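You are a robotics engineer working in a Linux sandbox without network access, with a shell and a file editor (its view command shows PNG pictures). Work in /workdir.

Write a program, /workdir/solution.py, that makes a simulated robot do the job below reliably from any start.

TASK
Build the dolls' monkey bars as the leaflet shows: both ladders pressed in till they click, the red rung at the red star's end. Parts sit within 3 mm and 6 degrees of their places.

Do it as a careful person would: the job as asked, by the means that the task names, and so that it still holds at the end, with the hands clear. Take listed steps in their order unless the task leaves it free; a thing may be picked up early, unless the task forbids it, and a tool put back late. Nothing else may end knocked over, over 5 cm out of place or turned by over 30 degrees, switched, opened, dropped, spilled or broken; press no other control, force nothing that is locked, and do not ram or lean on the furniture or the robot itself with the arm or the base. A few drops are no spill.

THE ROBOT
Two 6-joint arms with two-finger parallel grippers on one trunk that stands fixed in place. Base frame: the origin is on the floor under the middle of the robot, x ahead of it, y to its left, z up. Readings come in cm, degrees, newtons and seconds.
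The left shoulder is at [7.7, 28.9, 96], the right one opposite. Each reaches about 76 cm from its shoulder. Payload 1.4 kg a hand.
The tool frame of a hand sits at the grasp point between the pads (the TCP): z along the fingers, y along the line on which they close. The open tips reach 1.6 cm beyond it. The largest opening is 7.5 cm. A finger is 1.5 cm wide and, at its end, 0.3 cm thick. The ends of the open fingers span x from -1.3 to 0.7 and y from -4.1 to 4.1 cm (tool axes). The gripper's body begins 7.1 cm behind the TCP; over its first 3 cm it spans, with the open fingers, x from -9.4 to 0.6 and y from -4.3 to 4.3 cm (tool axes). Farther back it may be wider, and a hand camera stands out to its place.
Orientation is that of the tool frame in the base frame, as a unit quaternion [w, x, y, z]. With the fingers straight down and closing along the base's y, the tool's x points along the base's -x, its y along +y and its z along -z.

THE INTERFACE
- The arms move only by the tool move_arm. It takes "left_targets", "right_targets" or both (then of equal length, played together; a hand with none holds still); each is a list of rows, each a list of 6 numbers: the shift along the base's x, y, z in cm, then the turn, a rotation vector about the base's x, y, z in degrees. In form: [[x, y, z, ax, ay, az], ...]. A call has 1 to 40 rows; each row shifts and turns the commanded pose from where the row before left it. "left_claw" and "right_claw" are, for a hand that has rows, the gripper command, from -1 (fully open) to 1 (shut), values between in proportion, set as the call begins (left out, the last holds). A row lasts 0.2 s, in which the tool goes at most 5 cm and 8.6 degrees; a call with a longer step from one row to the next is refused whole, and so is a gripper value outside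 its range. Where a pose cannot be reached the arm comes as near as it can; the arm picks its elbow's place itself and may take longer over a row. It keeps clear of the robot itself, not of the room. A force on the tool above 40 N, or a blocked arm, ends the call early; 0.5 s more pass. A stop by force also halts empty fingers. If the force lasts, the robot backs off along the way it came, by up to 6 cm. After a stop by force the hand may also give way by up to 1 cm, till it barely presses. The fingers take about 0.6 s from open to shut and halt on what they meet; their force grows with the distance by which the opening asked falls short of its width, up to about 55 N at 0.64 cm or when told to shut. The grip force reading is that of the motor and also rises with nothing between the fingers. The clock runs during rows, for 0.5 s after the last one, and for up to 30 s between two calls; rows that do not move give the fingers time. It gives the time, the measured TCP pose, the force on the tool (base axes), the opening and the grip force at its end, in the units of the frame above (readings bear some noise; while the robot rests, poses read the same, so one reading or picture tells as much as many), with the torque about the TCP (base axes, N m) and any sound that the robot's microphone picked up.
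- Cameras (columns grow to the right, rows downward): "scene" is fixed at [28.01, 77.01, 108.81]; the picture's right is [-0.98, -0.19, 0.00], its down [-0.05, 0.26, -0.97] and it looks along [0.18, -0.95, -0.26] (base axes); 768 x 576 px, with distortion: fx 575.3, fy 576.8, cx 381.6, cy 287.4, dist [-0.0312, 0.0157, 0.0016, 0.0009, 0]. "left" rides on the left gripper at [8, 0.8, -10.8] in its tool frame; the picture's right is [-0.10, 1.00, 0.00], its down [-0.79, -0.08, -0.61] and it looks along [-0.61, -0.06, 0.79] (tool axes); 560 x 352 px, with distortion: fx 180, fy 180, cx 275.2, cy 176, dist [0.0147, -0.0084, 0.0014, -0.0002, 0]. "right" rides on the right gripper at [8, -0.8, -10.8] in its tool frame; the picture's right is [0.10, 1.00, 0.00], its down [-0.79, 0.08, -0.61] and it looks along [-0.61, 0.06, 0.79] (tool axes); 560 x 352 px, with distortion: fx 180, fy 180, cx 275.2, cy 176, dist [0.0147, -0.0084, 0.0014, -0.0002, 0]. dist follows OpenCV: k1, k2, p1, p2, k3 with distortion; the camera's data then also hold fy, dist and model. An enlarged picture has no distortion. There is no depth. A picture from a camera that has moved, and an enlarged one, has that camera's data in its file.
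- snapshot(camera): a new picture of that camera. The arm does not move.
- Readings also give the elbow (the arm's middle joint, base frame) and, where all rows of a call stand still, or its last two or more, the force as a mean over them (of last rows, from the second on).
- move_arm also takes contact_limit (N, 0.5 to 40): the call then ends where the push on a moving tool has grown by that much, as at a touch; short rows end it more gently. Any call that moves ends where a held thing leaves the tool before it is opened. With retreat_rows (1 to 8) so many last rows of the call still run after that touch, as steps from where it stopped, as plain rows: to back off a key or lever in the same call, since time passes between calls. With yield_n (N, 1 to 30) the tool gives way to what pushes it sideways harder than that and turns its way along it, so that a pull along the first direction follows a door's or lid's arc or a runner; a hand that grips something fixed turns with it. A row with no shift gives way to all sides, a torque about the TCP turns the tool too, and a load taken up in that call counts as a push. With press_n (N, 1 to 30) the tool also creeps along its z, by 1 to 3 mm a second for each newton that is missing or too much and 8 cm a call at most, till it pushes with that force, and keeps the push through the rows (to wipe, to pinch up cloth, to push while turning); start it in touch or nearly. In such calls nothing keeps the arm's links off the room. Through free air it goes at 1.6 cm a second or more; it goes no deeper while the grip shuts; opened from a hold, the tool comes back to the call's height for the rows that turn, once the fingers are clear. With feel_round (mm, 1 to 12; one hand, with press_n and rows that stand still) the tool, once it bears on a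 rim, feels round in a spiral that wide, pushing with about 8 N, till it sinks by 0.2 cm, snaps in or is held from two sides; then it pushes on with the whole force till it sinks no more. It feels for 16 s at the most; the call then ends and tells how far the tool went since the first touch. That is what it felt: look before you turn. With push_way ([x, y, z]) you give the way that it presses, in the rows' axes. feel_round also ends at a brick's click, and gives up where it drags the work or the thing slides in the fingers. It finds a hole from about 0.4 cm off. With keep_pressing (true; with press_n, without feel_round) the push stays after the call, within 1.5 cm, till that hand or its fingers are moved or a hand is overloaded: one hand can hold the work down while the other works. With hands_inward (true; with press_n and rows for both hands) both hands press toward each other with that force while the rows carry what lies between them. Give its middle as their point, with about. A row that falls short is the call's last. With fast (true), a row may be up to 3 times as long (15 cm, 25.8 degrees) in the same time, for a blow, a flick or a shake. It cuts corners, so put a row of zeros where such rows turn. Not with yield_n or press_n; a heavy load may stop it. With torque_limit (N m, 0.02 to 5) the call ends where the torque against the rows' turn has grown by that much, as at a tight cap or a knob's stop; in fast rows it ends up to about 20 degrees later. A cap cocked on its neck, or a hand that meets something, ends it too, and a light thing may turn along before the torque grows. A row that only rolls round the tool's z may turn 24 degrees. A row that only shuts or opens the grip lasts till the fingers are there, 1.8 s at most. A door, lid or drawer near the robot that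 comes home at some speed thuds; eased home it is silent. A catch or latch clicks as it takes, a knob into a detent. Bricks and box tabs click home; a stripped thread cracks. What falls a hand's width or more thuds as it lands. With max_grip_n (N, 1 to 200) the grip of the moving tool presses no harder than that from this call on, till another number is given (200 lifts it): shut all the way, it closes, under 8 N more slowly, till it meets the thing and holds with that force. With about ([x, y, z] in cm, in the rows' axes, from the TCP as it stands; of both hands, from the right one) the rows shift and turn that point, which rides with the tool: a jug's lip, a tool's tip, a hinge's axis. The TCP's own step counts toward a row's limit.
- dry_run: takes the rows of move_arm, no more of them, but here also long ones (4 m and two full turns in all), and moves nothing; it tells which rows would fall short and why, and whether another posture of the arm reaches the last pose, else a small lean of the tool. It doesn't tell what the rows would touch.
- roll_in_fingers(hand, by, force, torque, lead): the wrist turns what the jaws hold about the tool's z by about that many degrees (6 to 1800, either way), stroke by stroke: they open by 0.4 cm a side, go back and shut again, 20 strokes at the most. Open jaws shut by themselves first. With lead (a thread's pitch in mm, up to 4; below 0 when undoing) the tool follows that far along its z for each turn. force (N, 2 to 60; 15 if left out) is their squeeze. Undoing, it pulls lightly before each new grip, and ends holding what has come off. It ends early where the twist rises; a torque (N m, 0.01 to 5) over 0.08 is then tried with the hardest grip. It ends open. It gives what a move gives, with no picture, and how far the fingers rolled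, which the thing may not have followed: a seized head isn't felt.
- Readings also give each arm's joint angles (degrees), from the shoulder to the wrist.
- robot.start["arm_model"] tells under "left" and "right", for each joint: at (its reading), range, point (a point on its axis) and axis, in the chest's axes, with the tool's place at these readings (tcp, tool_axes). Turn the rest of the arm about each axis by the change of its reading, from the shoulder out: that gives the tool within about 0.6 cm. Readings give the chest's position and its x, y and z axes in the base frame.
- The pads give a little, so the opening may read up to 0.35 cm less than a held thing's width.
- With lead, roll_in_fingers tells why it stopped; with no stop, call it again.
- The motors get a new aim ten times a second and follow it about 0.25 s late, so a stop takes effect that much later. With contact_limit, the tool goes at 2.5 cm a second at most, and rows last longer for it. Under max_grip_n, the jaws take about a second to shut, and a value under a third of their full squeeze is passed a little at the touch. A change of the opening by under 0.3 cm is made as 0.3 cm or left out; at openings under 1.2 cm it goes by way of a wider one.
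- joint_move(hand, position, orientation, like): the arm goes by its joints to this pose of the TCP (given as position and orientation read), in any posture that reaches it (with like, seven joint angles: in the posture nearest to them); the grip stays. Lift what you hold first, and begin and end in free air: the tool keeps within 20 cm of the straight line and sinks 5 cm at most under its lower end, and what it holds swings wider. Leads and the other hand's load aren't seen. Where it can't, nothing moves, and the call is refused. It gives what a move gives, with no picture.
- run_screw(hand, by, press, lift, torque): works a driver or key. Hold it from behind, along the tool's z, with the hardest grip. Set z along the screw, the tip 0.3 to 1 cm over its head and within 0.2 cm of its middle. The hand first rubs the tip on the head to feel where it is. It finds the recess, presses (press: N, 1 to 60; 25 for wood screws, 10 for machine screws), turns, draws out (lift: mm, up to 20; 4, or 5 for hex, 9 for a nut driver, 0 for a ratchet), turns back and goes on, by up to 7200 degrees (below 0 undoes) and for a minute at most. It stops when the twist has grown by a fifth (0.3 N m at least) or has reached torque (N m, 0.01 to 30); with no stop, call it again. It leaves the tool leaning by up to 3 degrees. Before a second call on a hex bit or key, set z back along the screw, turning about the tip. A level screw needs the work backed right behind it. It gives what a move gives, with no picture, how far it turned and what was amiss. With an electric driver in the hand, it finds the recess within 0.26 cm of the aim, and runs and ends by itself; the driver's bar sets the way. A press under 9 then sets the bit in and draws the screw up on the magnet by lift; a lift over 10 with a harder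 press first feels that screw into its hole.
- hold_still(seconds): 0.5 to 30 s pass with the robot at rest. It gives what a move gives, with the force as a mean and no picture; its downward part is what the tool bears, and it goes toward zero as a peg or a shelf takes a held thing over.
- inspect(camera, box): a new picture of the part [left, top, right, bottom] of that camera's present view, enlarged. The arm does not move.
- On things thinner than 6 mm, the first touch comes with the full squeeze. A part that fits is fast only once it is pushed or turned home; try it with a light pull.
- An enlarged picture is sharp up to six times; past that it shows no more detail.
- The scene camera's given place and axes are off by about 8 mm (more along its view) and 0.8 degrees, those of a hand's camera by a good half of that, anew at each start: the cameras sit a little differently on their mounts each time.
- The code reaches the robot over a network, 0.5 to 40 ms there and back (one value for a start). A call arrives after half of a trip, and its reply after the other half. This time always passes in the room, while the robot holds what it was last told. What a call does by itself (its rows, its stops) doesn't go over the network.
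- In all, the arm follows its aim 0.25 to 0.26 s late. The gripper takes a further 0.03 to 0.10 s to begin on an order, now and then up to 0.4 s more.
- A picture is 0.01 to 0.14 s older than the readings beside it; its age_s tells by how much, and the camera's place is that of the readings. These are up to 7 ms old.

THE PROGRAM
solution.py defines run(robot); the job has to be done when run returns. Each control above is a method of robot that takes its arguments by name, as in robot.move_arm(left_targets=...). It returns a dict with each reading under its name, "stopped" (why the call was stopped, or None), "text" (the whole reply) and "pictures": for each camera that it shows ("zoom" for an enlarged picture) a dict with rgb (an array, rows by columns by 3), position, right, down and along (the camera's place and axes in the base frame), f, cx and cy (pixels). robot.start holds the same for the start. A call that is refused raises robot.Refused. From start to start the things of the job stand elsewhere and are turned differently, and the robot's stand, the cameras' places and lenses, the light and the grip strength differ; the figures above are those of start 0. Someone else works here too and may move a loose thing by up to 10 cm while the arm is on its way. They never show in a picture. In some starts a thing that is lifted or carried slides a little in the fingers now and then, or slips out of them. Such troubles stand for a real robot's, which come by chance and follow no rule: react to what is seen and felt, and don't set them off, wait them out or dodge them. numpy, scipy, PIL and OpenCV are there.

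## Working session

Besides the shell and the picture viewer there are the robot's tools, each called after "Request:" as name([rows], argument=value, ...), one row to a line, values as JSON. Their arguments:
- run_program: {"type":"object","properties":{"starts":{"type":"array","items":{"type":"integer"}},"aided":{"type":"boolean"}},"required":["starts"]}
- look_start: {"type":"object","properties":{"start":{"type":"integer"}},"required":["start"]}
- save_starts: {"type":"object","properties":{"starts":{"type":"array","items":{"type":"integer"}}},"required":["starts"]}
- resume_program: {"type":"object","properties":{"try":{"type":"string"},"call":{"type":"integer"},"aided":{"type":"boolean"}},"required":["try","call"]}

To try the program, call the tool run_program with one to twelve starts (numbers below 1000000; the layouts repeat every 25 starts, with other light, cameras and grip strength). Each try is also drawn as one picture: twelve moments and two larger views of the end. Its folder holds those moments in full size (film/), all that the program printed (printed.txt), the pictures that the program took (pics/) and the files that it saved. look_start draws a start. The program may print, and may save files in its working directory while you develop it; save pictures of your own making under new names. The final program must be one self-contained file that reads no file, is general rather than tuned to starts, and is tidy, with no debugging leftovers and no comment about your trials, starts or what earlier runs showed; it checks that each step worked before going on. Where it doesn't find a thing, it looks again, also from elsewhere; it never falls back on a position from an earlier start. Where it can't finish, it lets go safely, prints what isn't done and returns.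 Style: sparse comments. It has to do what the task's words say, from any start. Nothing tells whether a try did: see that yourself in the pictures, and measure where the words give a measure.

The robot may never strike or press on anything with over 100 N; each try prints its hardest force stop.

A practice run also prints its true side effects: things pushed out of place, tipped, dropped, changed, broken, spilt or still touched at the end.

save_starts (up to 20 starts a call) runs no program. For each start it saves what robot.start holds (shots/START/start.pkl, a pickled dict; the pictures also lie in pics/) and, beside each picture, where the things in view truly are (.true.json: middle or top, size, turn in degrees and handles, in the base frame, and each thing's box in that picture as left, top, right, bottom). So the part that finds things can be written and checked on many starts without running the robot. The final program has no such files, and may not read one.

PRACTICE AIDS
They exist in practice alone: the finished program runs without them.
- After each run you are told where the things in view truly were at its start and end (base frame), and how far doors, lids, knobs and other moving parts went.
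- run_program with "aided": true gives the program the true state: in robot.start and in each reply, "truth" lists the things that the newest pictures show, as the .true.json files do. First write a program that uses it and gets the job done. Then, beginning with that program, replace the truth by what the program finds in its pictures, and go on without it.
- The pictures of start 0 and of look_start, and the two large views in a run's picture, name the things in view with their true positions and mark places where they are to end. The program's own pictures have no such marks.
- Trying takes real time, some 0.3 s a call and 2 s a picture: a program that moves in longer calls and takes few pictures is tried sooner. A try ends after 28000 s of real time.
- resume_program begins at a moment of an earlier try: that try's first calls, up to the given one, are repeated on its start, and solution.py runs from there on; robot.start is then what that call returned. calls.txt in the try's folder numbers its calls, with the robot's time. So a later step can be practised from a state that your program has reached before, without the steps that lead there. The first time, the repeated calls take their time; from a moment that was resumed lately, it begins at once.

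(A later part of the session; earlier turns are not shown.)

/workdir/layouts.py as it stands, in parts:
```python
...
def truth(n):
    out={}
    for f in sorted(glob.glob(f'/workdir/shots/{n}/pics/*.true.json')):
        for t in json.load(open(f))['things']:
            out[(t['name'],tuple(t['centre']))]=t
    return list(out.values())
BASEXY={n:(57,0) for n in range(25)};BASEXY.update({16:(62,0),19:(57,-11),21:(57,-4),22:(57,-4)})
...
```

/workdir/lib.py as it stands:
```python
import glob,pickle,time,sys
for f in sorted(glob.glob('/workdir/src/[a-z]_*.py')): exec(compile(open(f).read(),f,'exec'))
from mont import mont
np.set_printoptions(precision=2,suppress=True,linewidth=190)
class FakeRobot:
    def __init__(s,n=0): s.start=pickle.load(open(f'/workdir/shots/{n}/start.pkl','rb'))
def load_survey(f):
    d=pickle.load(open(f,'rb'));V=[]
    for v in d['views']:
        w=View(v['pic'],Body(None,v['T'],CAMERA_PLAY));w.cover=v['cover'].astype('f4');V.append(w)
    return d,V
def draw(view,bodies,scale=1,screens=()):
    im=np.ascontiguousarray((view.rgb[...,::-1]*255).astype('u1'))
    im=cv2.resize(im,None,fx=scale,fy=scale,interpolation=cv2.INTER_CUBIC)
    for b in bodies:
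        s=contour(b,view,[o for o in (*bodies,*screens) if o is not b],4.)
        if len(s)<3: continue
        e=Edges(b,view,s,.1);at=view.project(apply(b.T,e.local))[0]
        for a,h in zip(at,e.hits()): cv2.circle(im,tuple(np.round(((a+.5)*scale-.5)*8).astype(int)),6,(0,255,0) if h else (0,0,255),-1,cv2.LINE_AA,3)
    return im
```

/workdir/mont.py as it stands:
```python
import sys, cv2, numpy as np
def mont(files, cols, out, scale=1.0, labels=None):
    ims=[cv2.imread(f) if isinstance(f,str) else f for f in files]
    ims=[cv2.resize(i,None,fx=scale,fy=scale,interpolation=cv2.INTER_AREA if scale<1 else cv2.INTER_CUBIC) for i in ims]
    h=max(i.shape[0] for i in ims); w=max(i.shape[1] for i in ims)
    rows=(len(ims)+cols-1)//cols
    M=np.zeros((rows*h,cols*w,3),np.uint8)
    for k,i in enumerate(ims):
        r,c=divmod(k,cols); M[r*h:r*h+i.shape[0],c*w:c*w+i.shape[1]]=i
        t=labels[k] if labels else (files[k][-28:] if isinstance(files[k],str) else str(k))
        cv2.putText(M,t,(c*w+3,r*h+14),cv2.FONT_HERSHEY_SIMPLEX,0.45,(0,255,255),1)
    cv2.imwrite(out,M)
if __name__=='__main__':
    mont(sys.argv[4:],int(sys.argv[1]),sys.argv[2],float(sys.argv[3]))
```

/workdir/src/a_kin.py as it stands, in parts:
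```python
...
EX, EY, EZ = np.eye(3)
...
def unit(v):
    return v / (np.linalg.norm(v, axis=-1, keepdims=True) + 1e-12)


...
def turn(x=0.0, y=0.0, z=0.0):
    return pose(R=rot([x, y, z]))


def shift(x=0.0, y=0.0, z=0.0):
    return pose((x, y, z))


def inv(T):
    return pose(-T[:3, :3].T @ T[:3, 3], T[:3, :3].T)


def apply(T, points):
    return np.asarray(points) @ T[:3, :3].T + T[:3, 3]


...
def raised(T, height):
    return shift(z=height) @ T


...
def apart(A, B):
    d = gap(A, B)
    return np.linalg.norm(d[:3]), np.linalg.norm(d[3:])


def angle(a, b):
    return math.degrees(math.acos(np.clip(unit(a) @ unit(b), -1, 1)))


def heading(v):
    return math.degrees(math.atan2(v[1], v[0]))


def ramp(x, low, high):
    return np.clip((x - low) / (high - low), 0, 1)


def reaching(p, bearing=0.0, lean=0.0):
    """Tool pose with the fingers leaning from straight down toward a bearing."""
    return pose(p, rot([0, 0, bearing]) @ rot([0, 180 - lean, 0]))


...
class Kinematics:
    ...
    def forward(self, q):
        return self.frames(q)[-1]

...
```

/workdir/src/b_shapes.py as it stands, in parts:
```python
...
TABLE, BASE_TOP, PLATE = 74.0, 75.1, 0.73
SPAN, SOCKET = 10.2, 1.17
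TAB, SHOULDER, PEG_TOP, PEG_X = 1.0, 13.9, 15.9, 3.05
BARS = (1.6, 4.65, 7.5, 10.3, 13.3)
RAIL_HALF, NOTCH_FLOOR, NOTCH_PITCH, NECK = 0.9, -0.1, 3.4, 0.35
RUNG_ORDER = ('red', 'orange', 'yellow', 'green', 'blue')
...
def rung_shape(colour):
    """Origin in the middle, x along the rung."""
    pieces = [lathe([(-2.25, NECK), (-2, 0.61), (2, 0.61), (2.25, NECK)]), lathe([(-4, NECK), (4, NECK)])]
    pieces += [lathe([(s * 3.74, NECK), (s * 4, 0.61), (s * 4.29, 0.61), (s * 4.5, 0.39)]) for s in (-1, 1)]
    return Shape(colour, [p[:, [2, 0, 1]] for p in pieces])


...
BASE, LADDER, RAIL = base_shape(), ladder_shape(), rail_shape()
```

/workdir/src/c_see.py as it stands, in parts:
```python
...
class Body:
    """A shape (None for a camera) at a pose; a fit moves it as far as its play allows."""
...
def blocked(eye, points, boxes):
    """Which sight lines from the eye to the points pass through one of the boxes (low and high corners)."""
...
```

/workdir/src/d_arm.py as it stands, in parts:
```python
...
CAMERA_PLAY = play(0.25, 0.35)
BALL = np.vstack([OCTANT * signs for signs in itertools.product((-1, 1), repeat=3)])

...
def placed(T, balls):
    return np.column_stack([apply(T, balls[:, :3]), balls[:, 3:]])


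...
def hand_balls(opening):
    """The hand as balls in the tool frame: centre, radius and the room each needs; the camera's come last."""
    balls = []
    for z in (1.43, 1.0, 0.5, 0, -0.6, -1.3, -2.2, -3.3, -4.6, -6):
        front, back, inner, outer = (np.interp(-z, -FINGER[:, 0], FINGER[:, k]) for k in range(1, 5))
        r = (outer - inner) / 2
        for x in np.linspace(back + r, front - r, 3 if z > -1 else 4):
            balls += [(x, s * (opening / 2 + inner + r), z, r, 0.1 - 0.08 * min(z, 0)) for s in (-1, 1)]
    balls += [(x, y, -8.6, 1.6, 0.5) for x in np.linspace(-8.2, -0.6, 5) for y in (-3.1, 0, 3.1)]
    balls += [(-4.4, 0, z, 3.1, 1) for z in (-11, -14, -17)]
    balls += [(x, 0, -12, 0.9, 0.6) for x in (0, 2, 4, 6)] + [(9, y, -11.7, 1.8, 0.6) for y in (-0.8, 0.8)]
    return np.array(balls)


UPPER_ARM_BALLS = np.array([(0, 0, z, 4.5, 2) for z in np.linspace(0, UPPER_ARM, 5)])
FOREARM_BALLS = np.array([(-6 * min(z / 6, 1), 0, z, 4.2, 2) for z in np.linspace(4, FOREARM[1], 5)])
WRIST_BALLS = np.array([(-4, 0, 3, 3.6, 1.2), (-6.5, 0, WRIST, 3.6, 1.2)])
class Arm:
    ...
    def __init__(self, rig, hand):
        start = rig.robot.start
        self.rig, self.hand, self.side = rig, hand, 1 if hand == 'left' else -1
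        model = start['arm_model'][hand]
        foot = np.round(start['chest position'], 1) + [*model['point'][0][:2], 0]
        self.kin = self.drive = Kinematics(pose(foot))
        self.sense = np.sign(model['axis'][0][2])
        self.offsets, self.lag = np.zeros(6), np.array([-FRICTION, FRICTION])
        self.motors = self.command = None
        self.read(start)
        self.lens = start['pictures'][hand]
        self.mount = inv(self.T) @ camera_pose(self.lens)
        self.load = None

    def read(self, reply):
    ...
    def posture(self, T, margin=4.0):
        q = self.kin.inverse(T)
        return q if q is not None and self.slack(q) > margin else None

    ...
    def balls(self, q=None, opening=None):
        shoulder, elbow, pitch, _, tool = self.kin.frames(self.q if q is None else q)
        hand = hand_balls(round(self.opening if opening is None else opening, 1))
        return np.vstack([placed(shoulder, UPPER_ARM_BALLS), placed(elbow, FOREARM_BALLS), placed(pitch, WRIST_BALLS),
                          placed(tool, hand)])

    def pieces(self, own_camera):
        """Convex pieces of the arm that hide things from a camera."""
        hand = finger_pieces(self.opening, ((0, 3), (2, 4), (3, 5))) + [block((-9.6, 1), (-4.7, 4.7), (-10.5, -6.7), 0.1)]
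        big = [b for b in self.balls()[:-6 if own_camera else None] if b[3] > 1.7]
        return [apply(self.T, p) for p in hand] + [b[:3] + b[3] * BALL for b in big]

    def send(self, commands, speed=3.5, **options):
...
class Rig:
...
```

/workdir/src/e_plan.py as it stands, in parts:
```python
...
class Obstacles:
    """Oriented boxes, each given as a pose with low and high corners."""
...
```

View /workdir/v/a.png

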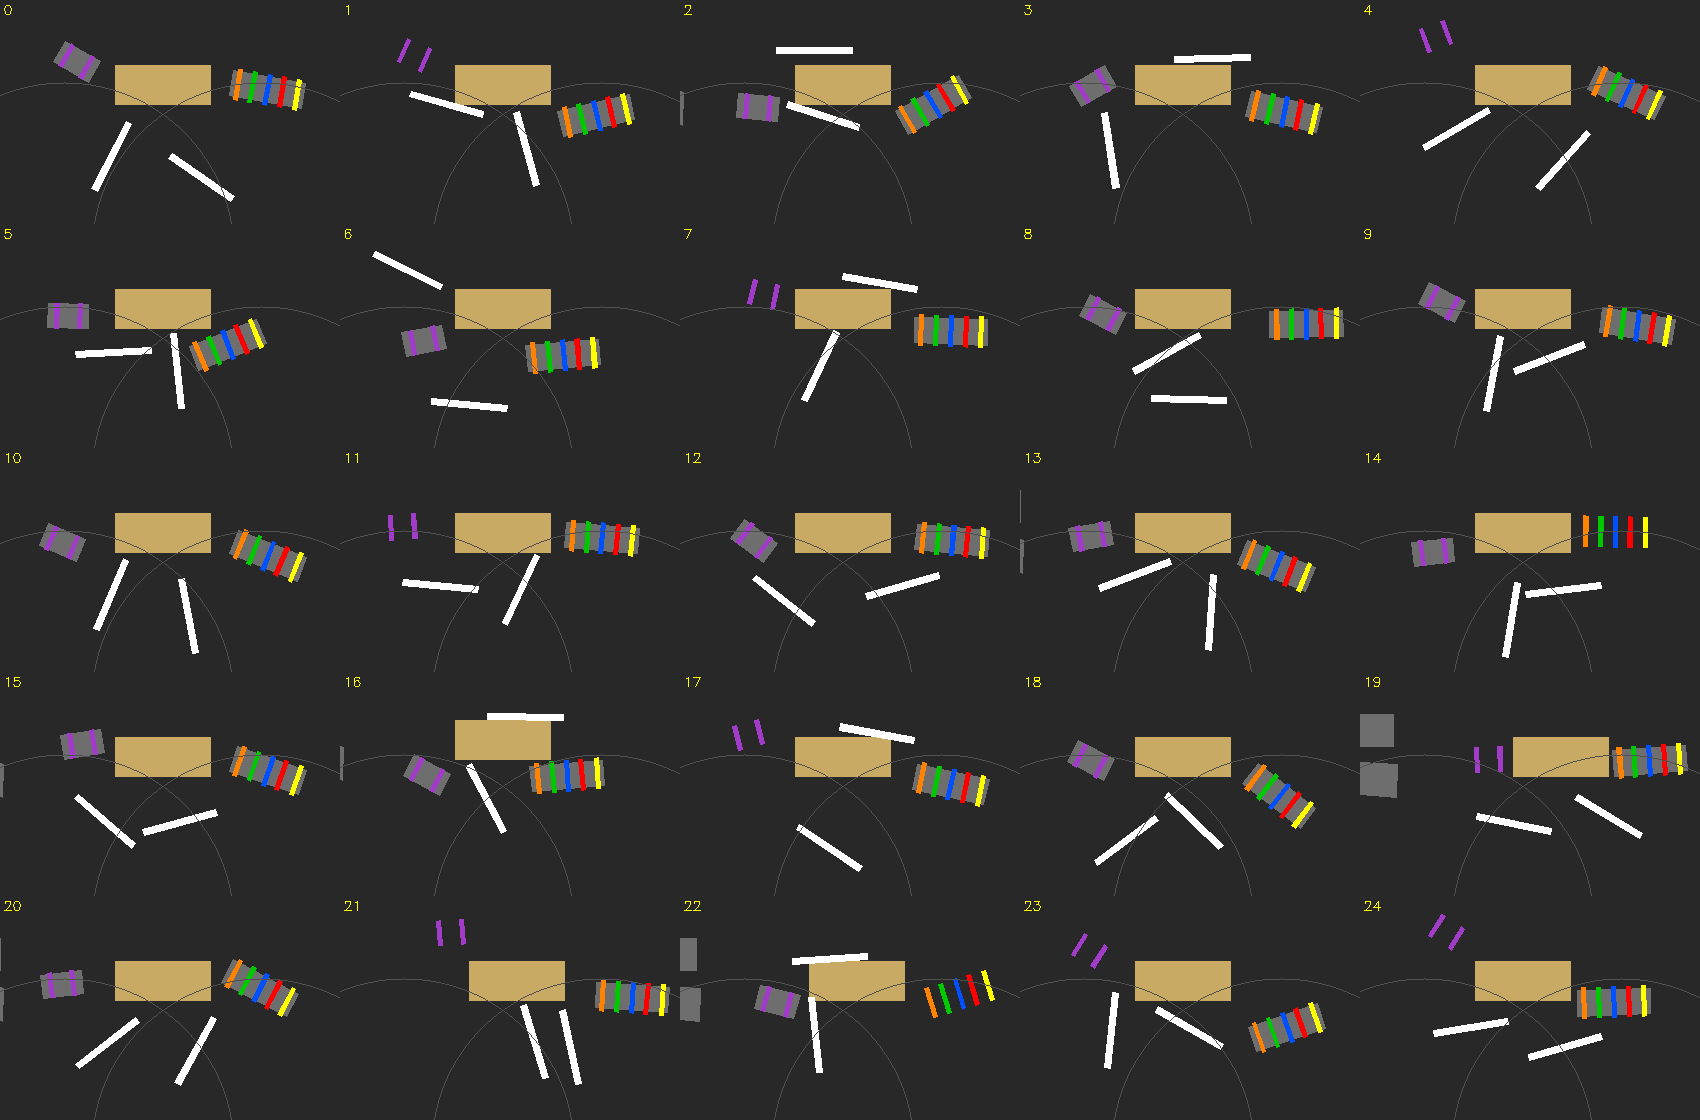

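```bash
cd /workdir && mv src/g_world.py old_g_world.py && cat > src/g_parts.py <<'EOF'


# ---------------------------------------------------------------- the parts, their places and how to hold them

TIP_CORNER = np.array([0.6, 0, 1.55])
HALF_TURNS = (np.eye(4), turn(z=180))


class Grasp:
    """A tool pose in a part's frame, the width held, the opening around it, and the way (tool axes) off the part."""

    def __init__(self, T, width, opening, away, cost=0.0):
        self.T, self.width, self.opening, self.away, self.cost = T, width, opening, np.asarray(away), cost

    def clear(self, tool, more=0.0):
        return tool @ pose(self.away + unit(self.away) * more)


def pinch(frame, lean, depth, top, *rest):
    """Grasp that closes along a frame's y, the fingertips reaching this far under its origin; top is the part's."""
    R = reaching((0, 0, 0), 0, lean)[:3, :3]
    corner = np.array([0.55 * math.sin(math.radians(lean)) - 0.6 * math.cos(math.radians(lean)), 0, -depth])
    width, opening, cost = rest
    return Grasp(frame @ pose(corner - R @ TIP_CORNER, R), width, opening, R[2] * (depth + top + 0.4), cost)


def level(T):
    """The same line through T's origin along its x, with z as nearly up as can be."""
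    y = unit(np.cross(EZ, T[:3, 0]))
    return pose(T[:3, 3], np.column_stack([T[:3, 0], y, np.cross(T[:3, 0], y)]))


def bridging(a, b):
    return level(pose((a + b) / 2, np.column_stack([unit(b - a), EY, EZ])))


class Part(Body):
    """A part of the kit: T is None while it is lost, place is set while it sits in the build."""
    twins = HALF_TURNS

    def __init__(self, name, shape):
        super().__init__(shape, None)
        self.name, self.place, self.holder = name, None, None

    def middle(self):
        return apply(self.T, self.shape.middle)


class Ladder(Part):
    flat = shift(z=TABLE + 0.6) @ turn(x=90) @ shift(z=-PEG_TOP / 2)
    rests = [[shift(z=TABLE + 0.7)], [flat, turn(z=180) @ flat]]
    balls = np.array([(x, 0, z, 1.1, 0.3) for x in (-2.7, 0, 2.7) for z in np.linspace(1.1, 15, 8)])
    keys, entry = np.array([[-2.3, 0, 0], [2.3, 0, 0]]), SOCKET - SEAT

    def grasps(self, T):
        if T[2, 2] > 0.7:
            for half, z, lean in itertools.product(HALF_TURNS, BARS[2:], (55, 62, 70, 77)):
                tool = half @ reaching((-0.8, 0, z + 0.1), 0, lean)
                yield Grasp(tool, 1.2, 3.4, (0, 0, -5.6), abs(lean - 70) / 40 + (z - BARS[2]) / 10)
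        else:
            face = turn(x=-90 * np.sign(T[2, 1]))
            for half, lean, z in itertools.product(HALF_TURNS, (0, 15, 30, 40, 50), BARS[2:4]):
                yield pinch(shift(z=z) @ face @ half, lean, 0.4, 0.6, 0.73, 2.4, 0)
                for x in (-3.03, 3.03) if lean < 20 else ():
                    yield pinch(shift(x, 0, z + 1.42) @ face @ turn(z=90) @ half, lean, 0.4, 0.6, 1.28, 3.0, 0.5)


class Rail(Part):
    rests = [[shift(z=TABLE + RAIL_HALF) @ turn(x=roll) for roll in (0, 180, 90, -90)]]
    balls = np.array([(x, 0, 0, 0.9, 0.3) for x in np.linspace(-SPAN, SPAN, 13)])
    keys, entry = np.array([[-SPAN, 0, -RAIL_HALF], [SPAN, 0, -RAIL_HALF]]), PEG_TOP - SHOULDER

    def grasps(self, T):
        roll = 90 * round(math.degrees(math.atan2(T[2, 1], T[2, 2])) / 90)
        for half, lean in itertools.product(HALF_TURNS, (0, 15, 28, 36, 43, 48, 53)):
            for x in (-5.1, -1.7, 1.7, 5.1):
                frame, cost = shift(x) @ turn(x=-roll) @ half, abs(x) / 8
                if roll == 0 and lean > 20:
                    yield pinch(frame @ turn(z=90), lean, -NOTCH_FLOOR - 0.1, RAIL_HALF, 2.63, 2.97, cost)
                yield pinch(frame, lean, 0.5, RAIL_HALF, *((1.8, 3.2) if roll % 180 else (1.2, 2.6)), cost + 0.3)


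class Rung(Part):
    rests = [[shift(z=TABLE + 1.6)], [shift(z=TABLE + 0.61)], [shift(z=BASE_TOP + 0.61)]]
    twins = [half @ turn(x=spin) for half in HALF_TURNS for spin in (0, -12, 12, -24, 24)]
    balls = np.array([(x, 0, 0, 0.61, 0.3) for x in np.linspace(-3.9, 3.9, 7)])
    keys, entry = np.array([[-PEG_X, 0, 0], [PEG_X, 0, 0]]), RAIL_HALF - NOTCH_FLOOR

    def grasps(self, T):
        for half, lean in itertools.product(HALF_TURNS, (0, 15, 28, 36, 42, 47, 52)):
            yield pinch(inv(T) @ level(T) @ half, lean, 0.6 if T[2, 3] > TABLE + 1.2 else 0.42, 0.61, 1.22, 2.5, 0)


class Place:
    """A place in the build, given in the base's frame, with the places that carry it."""

    def __init__(self, name, base, local, supports=()):
        self.name, self.base, self.local, self.supports, self.part = name, base, local, supports, None

    def pose(self):
        """Where a part belongs here, as its supports stand."""
        T = self.base.T @ self.local
        if not self.supports or not all(place.part for place in self.supports):
            return T
        ends = []
        for place in self.supports:
            stands = min((place.part.T @ half for half in HALF_TURNS), key=lambda S: apart(S, self.base.T @ place.local)[1])
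            ends.append(apply(stands, apply(inv(place.local), self.local[:3, 3]) * [1, 0, 1]))
        return bridging(*ends)


def places_on(base):
    """The leaflet's steps in order."""
    ladders = [Place('ladder', base, shift(0, y, SEAT)) for y in (-SPAN, SPAN)]
    height = SEAT + SHOULDER + RAIL_HALF
    rails = [Place('rail', base, shift(x, 0, height) @ turn(z=90), ladders) for x in (PEG_X, -PEG_X)]
    rungs = [Place(f'{colour} rung', base, shift(0, (2 - k) * NOTCH_PITCH, height + NOTCH_FLOOR + NECK), rails[::-1])
             for k, colour in enumerate(RUNG_ORDER)]
    return ladders + rails + rungs
EOF
sed -i 's/^SPAN, SOCKET = 10.2, 1.17/SPAN, SOCKET, SEAT = 10.2, 1.17, 0.17/' src/b_shapes.py
python3 - <<'EOF'
import re
s=open('/workdir/src/d_arm.py').read()
s=s.replace("""        return np.vstack([placed(shoulder, UPPER_ARM_BALLS), placed(elbow, FOREARM_BALLS), placed(pitch, WRIST_BALLS),
                          placed(tool, hand)])
""","""        return np.vstack([placed(shoulder, UPPER_ARM_BALLS), placed(elbow, FOREARM_BALLS), placed(pitch, WRIST_BALLS),
                          placed(tool, hand)])

    def laden(self, q=None):
        \"\"\"The arm's balls with those of the part it holds.\"\"\"
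        q = self.q if q is None else q
        load = [placed(self.kin.forward(q) @ self.hold, self.load.balls)] if self.load else []
        return np.vstack([self.balls(q)] + load)
""")
s=s.replace("        self.load = None\n","        self.load = self.hold = None\n")
open('/workdir/src/d_arm.py','w').write(s)
EOF
cat > src/h_world.py <<'EOF'


# ---------------------------------------------------------------- the table and what is on it

PARKED = (27, 36, 101)
SURVEY = (((27, 22, 100), -10, 0), ((36, 19, 100), -20, 25), ((39, 29, 100), 15, 25))
BASE_VIEWS = (((-24, 27, 26), -20), ((-16, 20, 31), 20), ((-23, 11, 29), 25), ((-25, 2, 27), -15), ((-31, 8, 24), 0))
LOW_VIEWS = (((-31, 12, 12), 0), ((-29, 2, 15), 15))
HOLDERS = {Ladder: [((-3.5, -6, 0), (3.5, 6, 1.8))],
           Rung: [((-3.75, -10.75, 0), (3.75, 10.75, 0.5))] + [((x - 0.4, -10, 0), (x + 0.4, 10, 2)) for x in (-PEG_X, PEG_X)]}


class Holder:
    def __init__(self, parts):
        self.boxes = HOLDERS[type(parts[0])]
        self.T = shift(*np.mean([part.T[:2, 3] for part in parts], 0), TABLE) @ turn(z=heading(parts[0].T[:3, 0]))


class World:
    def __init__(self, rig):
        self.rig, self.base, self.holders, self.places, self.leaflet = rig, None, [], [], None
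        self.parts = ([Ladder('ladder', LADDER) for _ in range(2)] + [Rail('rail', RAIL) for _ in range(2)]
                      + [Rung(f'{colour} rung', rung_shape(colour)) for colour in RUNG_ORDER])

    def known(self):
        return [part for part in self.parts if part.T is not None]

    def furniture(self):
        """The table, the robot's stand, and the leaflet, the other kit and the window around the base."""
        boxes = [((-50, -150, 0), (150, 150, TABLE)), ((-30, -45, 0), (17.5, 45, 87))]
        if self.leaflet is None:
            boxes += [((40, -150, 0), (150, 150, 91.5)), ((66, -150, 0), (150, 150, 104))]
        boxes = [(np.eye(4), box) for box in boxes]
        if self.base is not None:
            around = [((26, -90, -1), (60, 90, 90)), ((-13, 44, -1), (60, 90, 11)), ((-90, -90, -1), (60, -54, 9)),
                      ((-90, -90, -1), (60, -63, 90))]
            boxes += [(pose(self.base.T[:3, 3]), box) for box in around]
            boxes += [(self.base.T, box) for box in BASE.boxes]
        if self.leaflet is not None:
            boxes.append((self.leaflet, ((0, -32, 0), (10, 16, 30))))
        return boxes

    def obstacles(self, without=(), more=()):
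        boxes = self.furniture() + [(holder.T, box) for holder in self.holders for box in holder.boxes]
        boxes += [(part.T, part.shape.bounds) for part in self.known() if part not in without]
        return Obstacles(boxes + list(more))
EOF
cat > src/i_choose.py <<'EOF'


# ---------------------------------------------------------------- choosing a hand and a grasp

HOVER, LIFT, BARRED = 3.0, 4.0, 1e3


def strain(arm, poses, opening, obstacles):
    """How awkward these tool poses are for an arm; BARRED where one is out of reach or blocked."""
    postures = [arm.posture(T, 5) for T in poses]
    if any(q is None for q in postures):
        return BARRED
    room = min(obstacles.room(arm.balls(q, opening)[5:]) for q in postures)
    slack = min(arm.slack(q) for q in postures)
    return BARRED if room < 0 else 2 * ramp(room, 0.6, 0) ** 2 + 3 * ramp(slack, 35, 5) ** 2


def handling(arm, grasp, T, obstacles, rise=LIFT):
    """The strain of taking or leaving a part at pose T."""
    tool = T @ grasp.T
    return strain(arm, (tool, grasp.clear(tool, HOVER), raised(tool, rise)), grasp.opening, obstacles)


def pickups(arms, part, T, obstacles):
    """The ways (cost, arm, grasp) to take a part that lies at pose T."""
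    itself = Obstacles([(np.eye(4), part.shape.bounds)])
    ways = [(grasp.cost + handling(arm, grasp, T, obstacles), arm, grasp) for grasp in part.grasps(T)
            if itself.room(placed(grasp.T, PALM)) > 0 for arm in arms]
    return [way for way in ways if way[0] < BARRED]


def best_transfer(part, ways, goal, obstacles):
    """The cheapest (cost, arm, grasp, twin) that brings a part to a goal or its like; or None."""
    best = None
    for cost, arm, grasp in sorted(ways, key=lambda way: way[0]):
        for twin in part.twins if best is None or cost < best[0] else ():
            total = cost + handling(arm, grasp, goal @ twin, obstacles, part.entry + HOVER) + (1 - twin[2, 2]) * 8
            if total < (best[0] if best else BARRED):
                best = (total, arm, grasp, twin)
    return best
EOF
python3 - <<'EOF'
s=open('/workdir/src/d_arm.py').read()
s=s.replace("""    balls += [(x, y, -8.6, 1.6, 0.5) for x in np.linspace(-8.2, -0.6, 5) for y in (-3.1, 0, 3.1)]
    balls += [(-4.4""","""    balls += list(PALM) + [(-4.4""")
s=s.replace("""BALL = np.vstack""","""PALM = np.array([(x, y, -8.6, 1.6, 0.5) for x in np.linspace(-8.2, -0.6, 5) for y in (-3.1, 0, 3.1)])
BALL = np.vstack""")
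open('/workdir/src/d_arm.py','w').write(s)
EOF
cat > t_plan.py <<'EOF'
exec(open('lib.py').read())
from layouts import truth,BASEXY
def setup(n):
    rig=Rig(FakeRobot(n));W=World(rig);W.base=Body(BASE,shift(*BASEXY[n],BASE_TOP));W.places=places_on(W.base)
    for t in truth(n):
        name={'end ladder':'ladder','notched rail':'rail'}.get(t['name'],t['name'])
        p=next((p for p in W.parts if p.name==name and p.T is None),None)
        if p: p.T=shift(*t['centre'][:2],{'ladder':74.7}.get(name,t['centre'][2]))@turn(z=t['yaw']+(0 if name=='rail' else 90))
    for k in(Ladder,Rung): W.holders.append(Holder([p for p in W.known() if type(p) is k]))
    b=W.base.T[:3,3];far=[apply(p.T,p.shape.corners) for p in W.known()];far=np.vstack(far);far=far[abs(far[:,1]-b[1]+8)<24]
    W.leaflet=shift(max(b[0]+7,far[:,0].max()+1.5),b[1],TABLE)@turn(y=20)
    return rig,W
def descr(part,r):
    if r is None: return 'NONE'
    c,arm,g,tw=r;z=g.T[:3,2]
    return f"{arm.hand[0]}{c:.1f} l{angle(z,-EZ):.0f}w{g.width}"+(f"s{angle(tw[:3,2],EZ):.0f}" if tw[2,2]<.99 else '')+(f"z{g.T[2,3]:.0f}" if part.name=='ladder' else '')
if __name__=='__main__':
  for n in range(25):
    rig,W=setup(n);out=[];t=time.time()
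    for pl in W.places:
        opts=[]
        for p in W.known():
            if p.name==pl.name and not p.place:
                ob=W.obstacles([p]);ways=pickups(rig.arms,p,p.T,ob);r=best_transfer(p,ways,pl.pose(),ob);opts.append((r[0] if r else 1e3,p,r,len(ways)))
        if not opts: out.append('missing');continue
        _,p,r,nw=min(opts,key=lambda o:o[0]);out.append(descr(p,r)+(f'({nw})' if r is None else ''));p.T=pl.pose();p.place=pl;pl.part=p
    print(n,round(time.time()-t),' | '.join(out))
EOF
python3 t_plan.py
```

```text
0 0 l0.0 l70w1.2z8 | l0.2 l62w1.2z8 | r0.3 l48w2.63 | l1.2 l36w2.63 | r2.3 l47w1.22s12 | r0.9 l47w1.22 | r0.4 l47w1.22 | r0.2 l42w1.22 | r0.2 l36w1.22
1 0 l0.0 l70w1.2z8 | l0.0 l70w1.2z8 | l0.3 l48w2.63 | l0.2 l43w2.63 | r2.3 l47w1.22s12 | r0.9 l47w1.22 | r0.4 l47w1.22 | r0.2 l42w1.22 | r0.2 l36w1.22
2 0 l1.1 l62w1.2z8 | l0.8 l55w1.2z10 | l0.3 l48w2.63 | NONE(0) | r2.3 l47w1.22s12 | r0.9 l47w1.22 | r0.4 l47w1.22 | r0.2 l42w1.22 | r0.2 l36w1.22
3 0 l0.0 l70w1.2z8 | l0.2 l62w1.2z8 | r0.3 l48w2.63 | NONE(0) | r2.3 l47w1.22s12 | r0.9 l47w1.22 | r0.4 l47w1.22 | r0.2 l42w1.22 | r0.2 l36w1.22
4 0 l0.0 l70w1.2z8 | l0.4 l70w1.2z10 | l0.3 l48w2.63 | l0.2 l43w2.63 | r2.3 l47w1.22s12 | r0.9 l47w1.22 | r0.4 l47w1.22 | r0.2 l42w1.22 | r0.2 l36w1.22
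5 0 l0.4 l62w1.2z8 | l0.4 l62w1.2z8 | r0.3 l48w2.63 | l0.2 l43w2.63 | r2.3 l47w1.22s12 | l0.6 l47w1.22 | r0.4 l47w1.22 | r0.2 l42w1.22 | r0.2 l36w1.22
6 0 r0.2 l62w1.2z8 | l0.9 l55w1.2z10 | l0.3 l48w2.63 | r2.6 l48w1.2 | r2.3 l47w1.22s12 | l0.2 l42w1.22 | r0.6 l47w1.22 | r0.2 l42w1.22 | r0.2 l36w1.22
7 0 l0.0 l70w1.2z8 | l0.0 l70w1.2z8 | r0.3 l48w2.63 | NONE(0) | r2.3 l47w1.22s12 | r0.9 l47w1.22 | r0.4 l47w1.22 | r0.2 l42w1.22 | r0.2 l36w1.22
8 0 l0.0 l70w1.2z8 | l0.2 l62w1.2z8 | l0.8 l43w2.63 | l2.6 l48w1.2 | r2.3 l47w1.22s12 | r0.9 l47w1.22 | r0.4 l47w1.22 | r0.2 l42w1.22 | r0.2 l36w1.22
9 0 l0.2 l62w1.2z8 | l0.2 l62w1.2z8 | l0.3 l48w2.63 | r0.2 l43w2.63 | r2.3 l47w1.22s12 | r0.9 l47w1.22 | r0.4 l47w1.22 | r0.2 l42w1.22 | r0.2 l36w1.22
10 0 l0.0 l70w1.2z8 | l0.4 l62w1.2z8 | r0.3 l48w2.63 | r0.2 l43w2.63 | r2.3 l47w1.22s12 | r0.9 l47w1.22 | r0.4 l47w1.22 | r0.2 l42w1.22 | r0.2 l36w1.22
11 0 l0.2 l62w1.2z8 | l0.2 l62w1.2z8 | l0.3 l48w2.63 | r0.2 l48w2.63 | r2.3 l47w1.22s12 | r0.9 l47w1.22 | r0.4 l47w1.22 | r0.2 l42w1.22 | r0.2 l36w1.22
12 0 l0.0 l70w1.2z8 | l0.1 l70w1.2z8 | r0.5 l48w2.63 | l0.4 l36w2.63 | r2.3 l47w1.22s12 | r0.9 l47w1.22 | r0.4 l47w1.22 | r0.2 l42w1.22 | r0.2 l36w1.22
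13 0 l0.2 l62w1.2z8 | l0.3 l62w1.2z8 | r0.3 l48w2.63 | r0.2 l43w2.63 | r2.3 l47w1.22s12 | r0.9 l47w1.22 | r0.5 l47w1.22 | r0.2 l42w1.22 | r0.2 l36w1.22
14 0 l0.6 l62w1.2z8 | l0.7 l55w1.2z10 | r0.3 l48w2.63 | l0.2 l43w2.63 | r2.3 l47w1.22s12 | r0.9 l47w1.22 | r0.4 l47w1.22 | r0.2 l42w1.22 | r0.2 l36w1.22
15 0 l0.0 l70w1.2z8 | l0.2 l62w1.2z8 | l0.3 l48w2.63 | l0.4 l36w2.63 | r2.3 l47w1.22s12 | r0.9 l47w1.22 | r0.4 l47w1.22 | r0.2 l42w1.22 | r0.2 l36w1.22
16 0 l0.6 l70w1.2z10 | l0.7 l55w1.2z10 | NONE(71) | NONE(0) | NONE(7) | l0.8 l47w1.22 | r2.3 l47w1.22s12 | r0.8 l47w1.22 | r0.4 l47w1.22
17 0 l0.0 l70w1.2z8 | l0.0 l70w1.2z8 | l2.2 l43w2.63 | NONE(0) | r2.3 l47w1.22s12 | r0.9 l47w1.22 | r0.4 l47w1.22 | r0.2 l42w1.22 | r0.2 l36w1.22
18 0 l0.0 l70w1.2z8 | l0.2 l62w1.2z8 | l0.3 l48w2.63 | r0.2 l43w2.63 | r2.3 l47w1.22s12 | r0.9 l47w1.22 | r0.6 l36w1.22s12 | r0.2 l42w1.22 | r0.2 l36w1.22
19 0 r0.2 l62w1.2z8 | l0.2 l62w1.2z8 | r0.2 l43w2.63 | r0.2 l36w2.63 | r0.2 l42w1.22 | r0.2 l36w1.22 | r0.2 l36w1.22 | r0.2 l36w1.22 | r0.2 l36w1.22
20 0 l0.2 l62w1.2z8 | l0.3 l62w1.2z8 | l0.3 l48w2.63 | r0.2 l43w2.63 | r2.3 l47w1.22s12 | r0.9 l47w1.22 | r0.4 l47w1.22 | r0.2 l42w1.22 | r0.2 l36w1.22
21 0 l0.0 l70w1.2z8 | l0.2 l62w1.2z8 | r0.4 l48w2.63 | l0.2 l48w2.63 | r0.7 l47w1.22 | r0.4 l47w1.22 | r0.2 l42w1.22 | r0.2 l36w1.22 | r0.2 l36w1.22
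22 0 l1.4 l70w1.2z8 | l0.7 l55w1.2z10 | r0.2 l48w2.63 | NONE(0) | r0.7 l47w1.22 | r0.4 l47w1.22 | r0.2 l42w1.22 | r0.2 l36w1.22 | r0.2 l36w1.22
23 0 l0.0 l70w1.2z8 | l0.7 l55w1.2z10 | r0.3 l48w2.63 | r0.2 l48w2.63 | r2.3 l47w1.22s12 | r1.4 l42w1.22s12 | r0.4 l47w1.22 | r0.4 l42w1.22 | r0.2 l36w1.22
24 0 l0.0 l70w1.2z8 | l0.2 l62w1.2z8 | r0.3 l48w2.63 | l0.2 l43w2.63 | r2.3 l47w1.22s12 | r0.9 l47w1.22 | r0.4 l47w1.22 | r0.2 l42w1.22 | r0.2 l36w1.22
```

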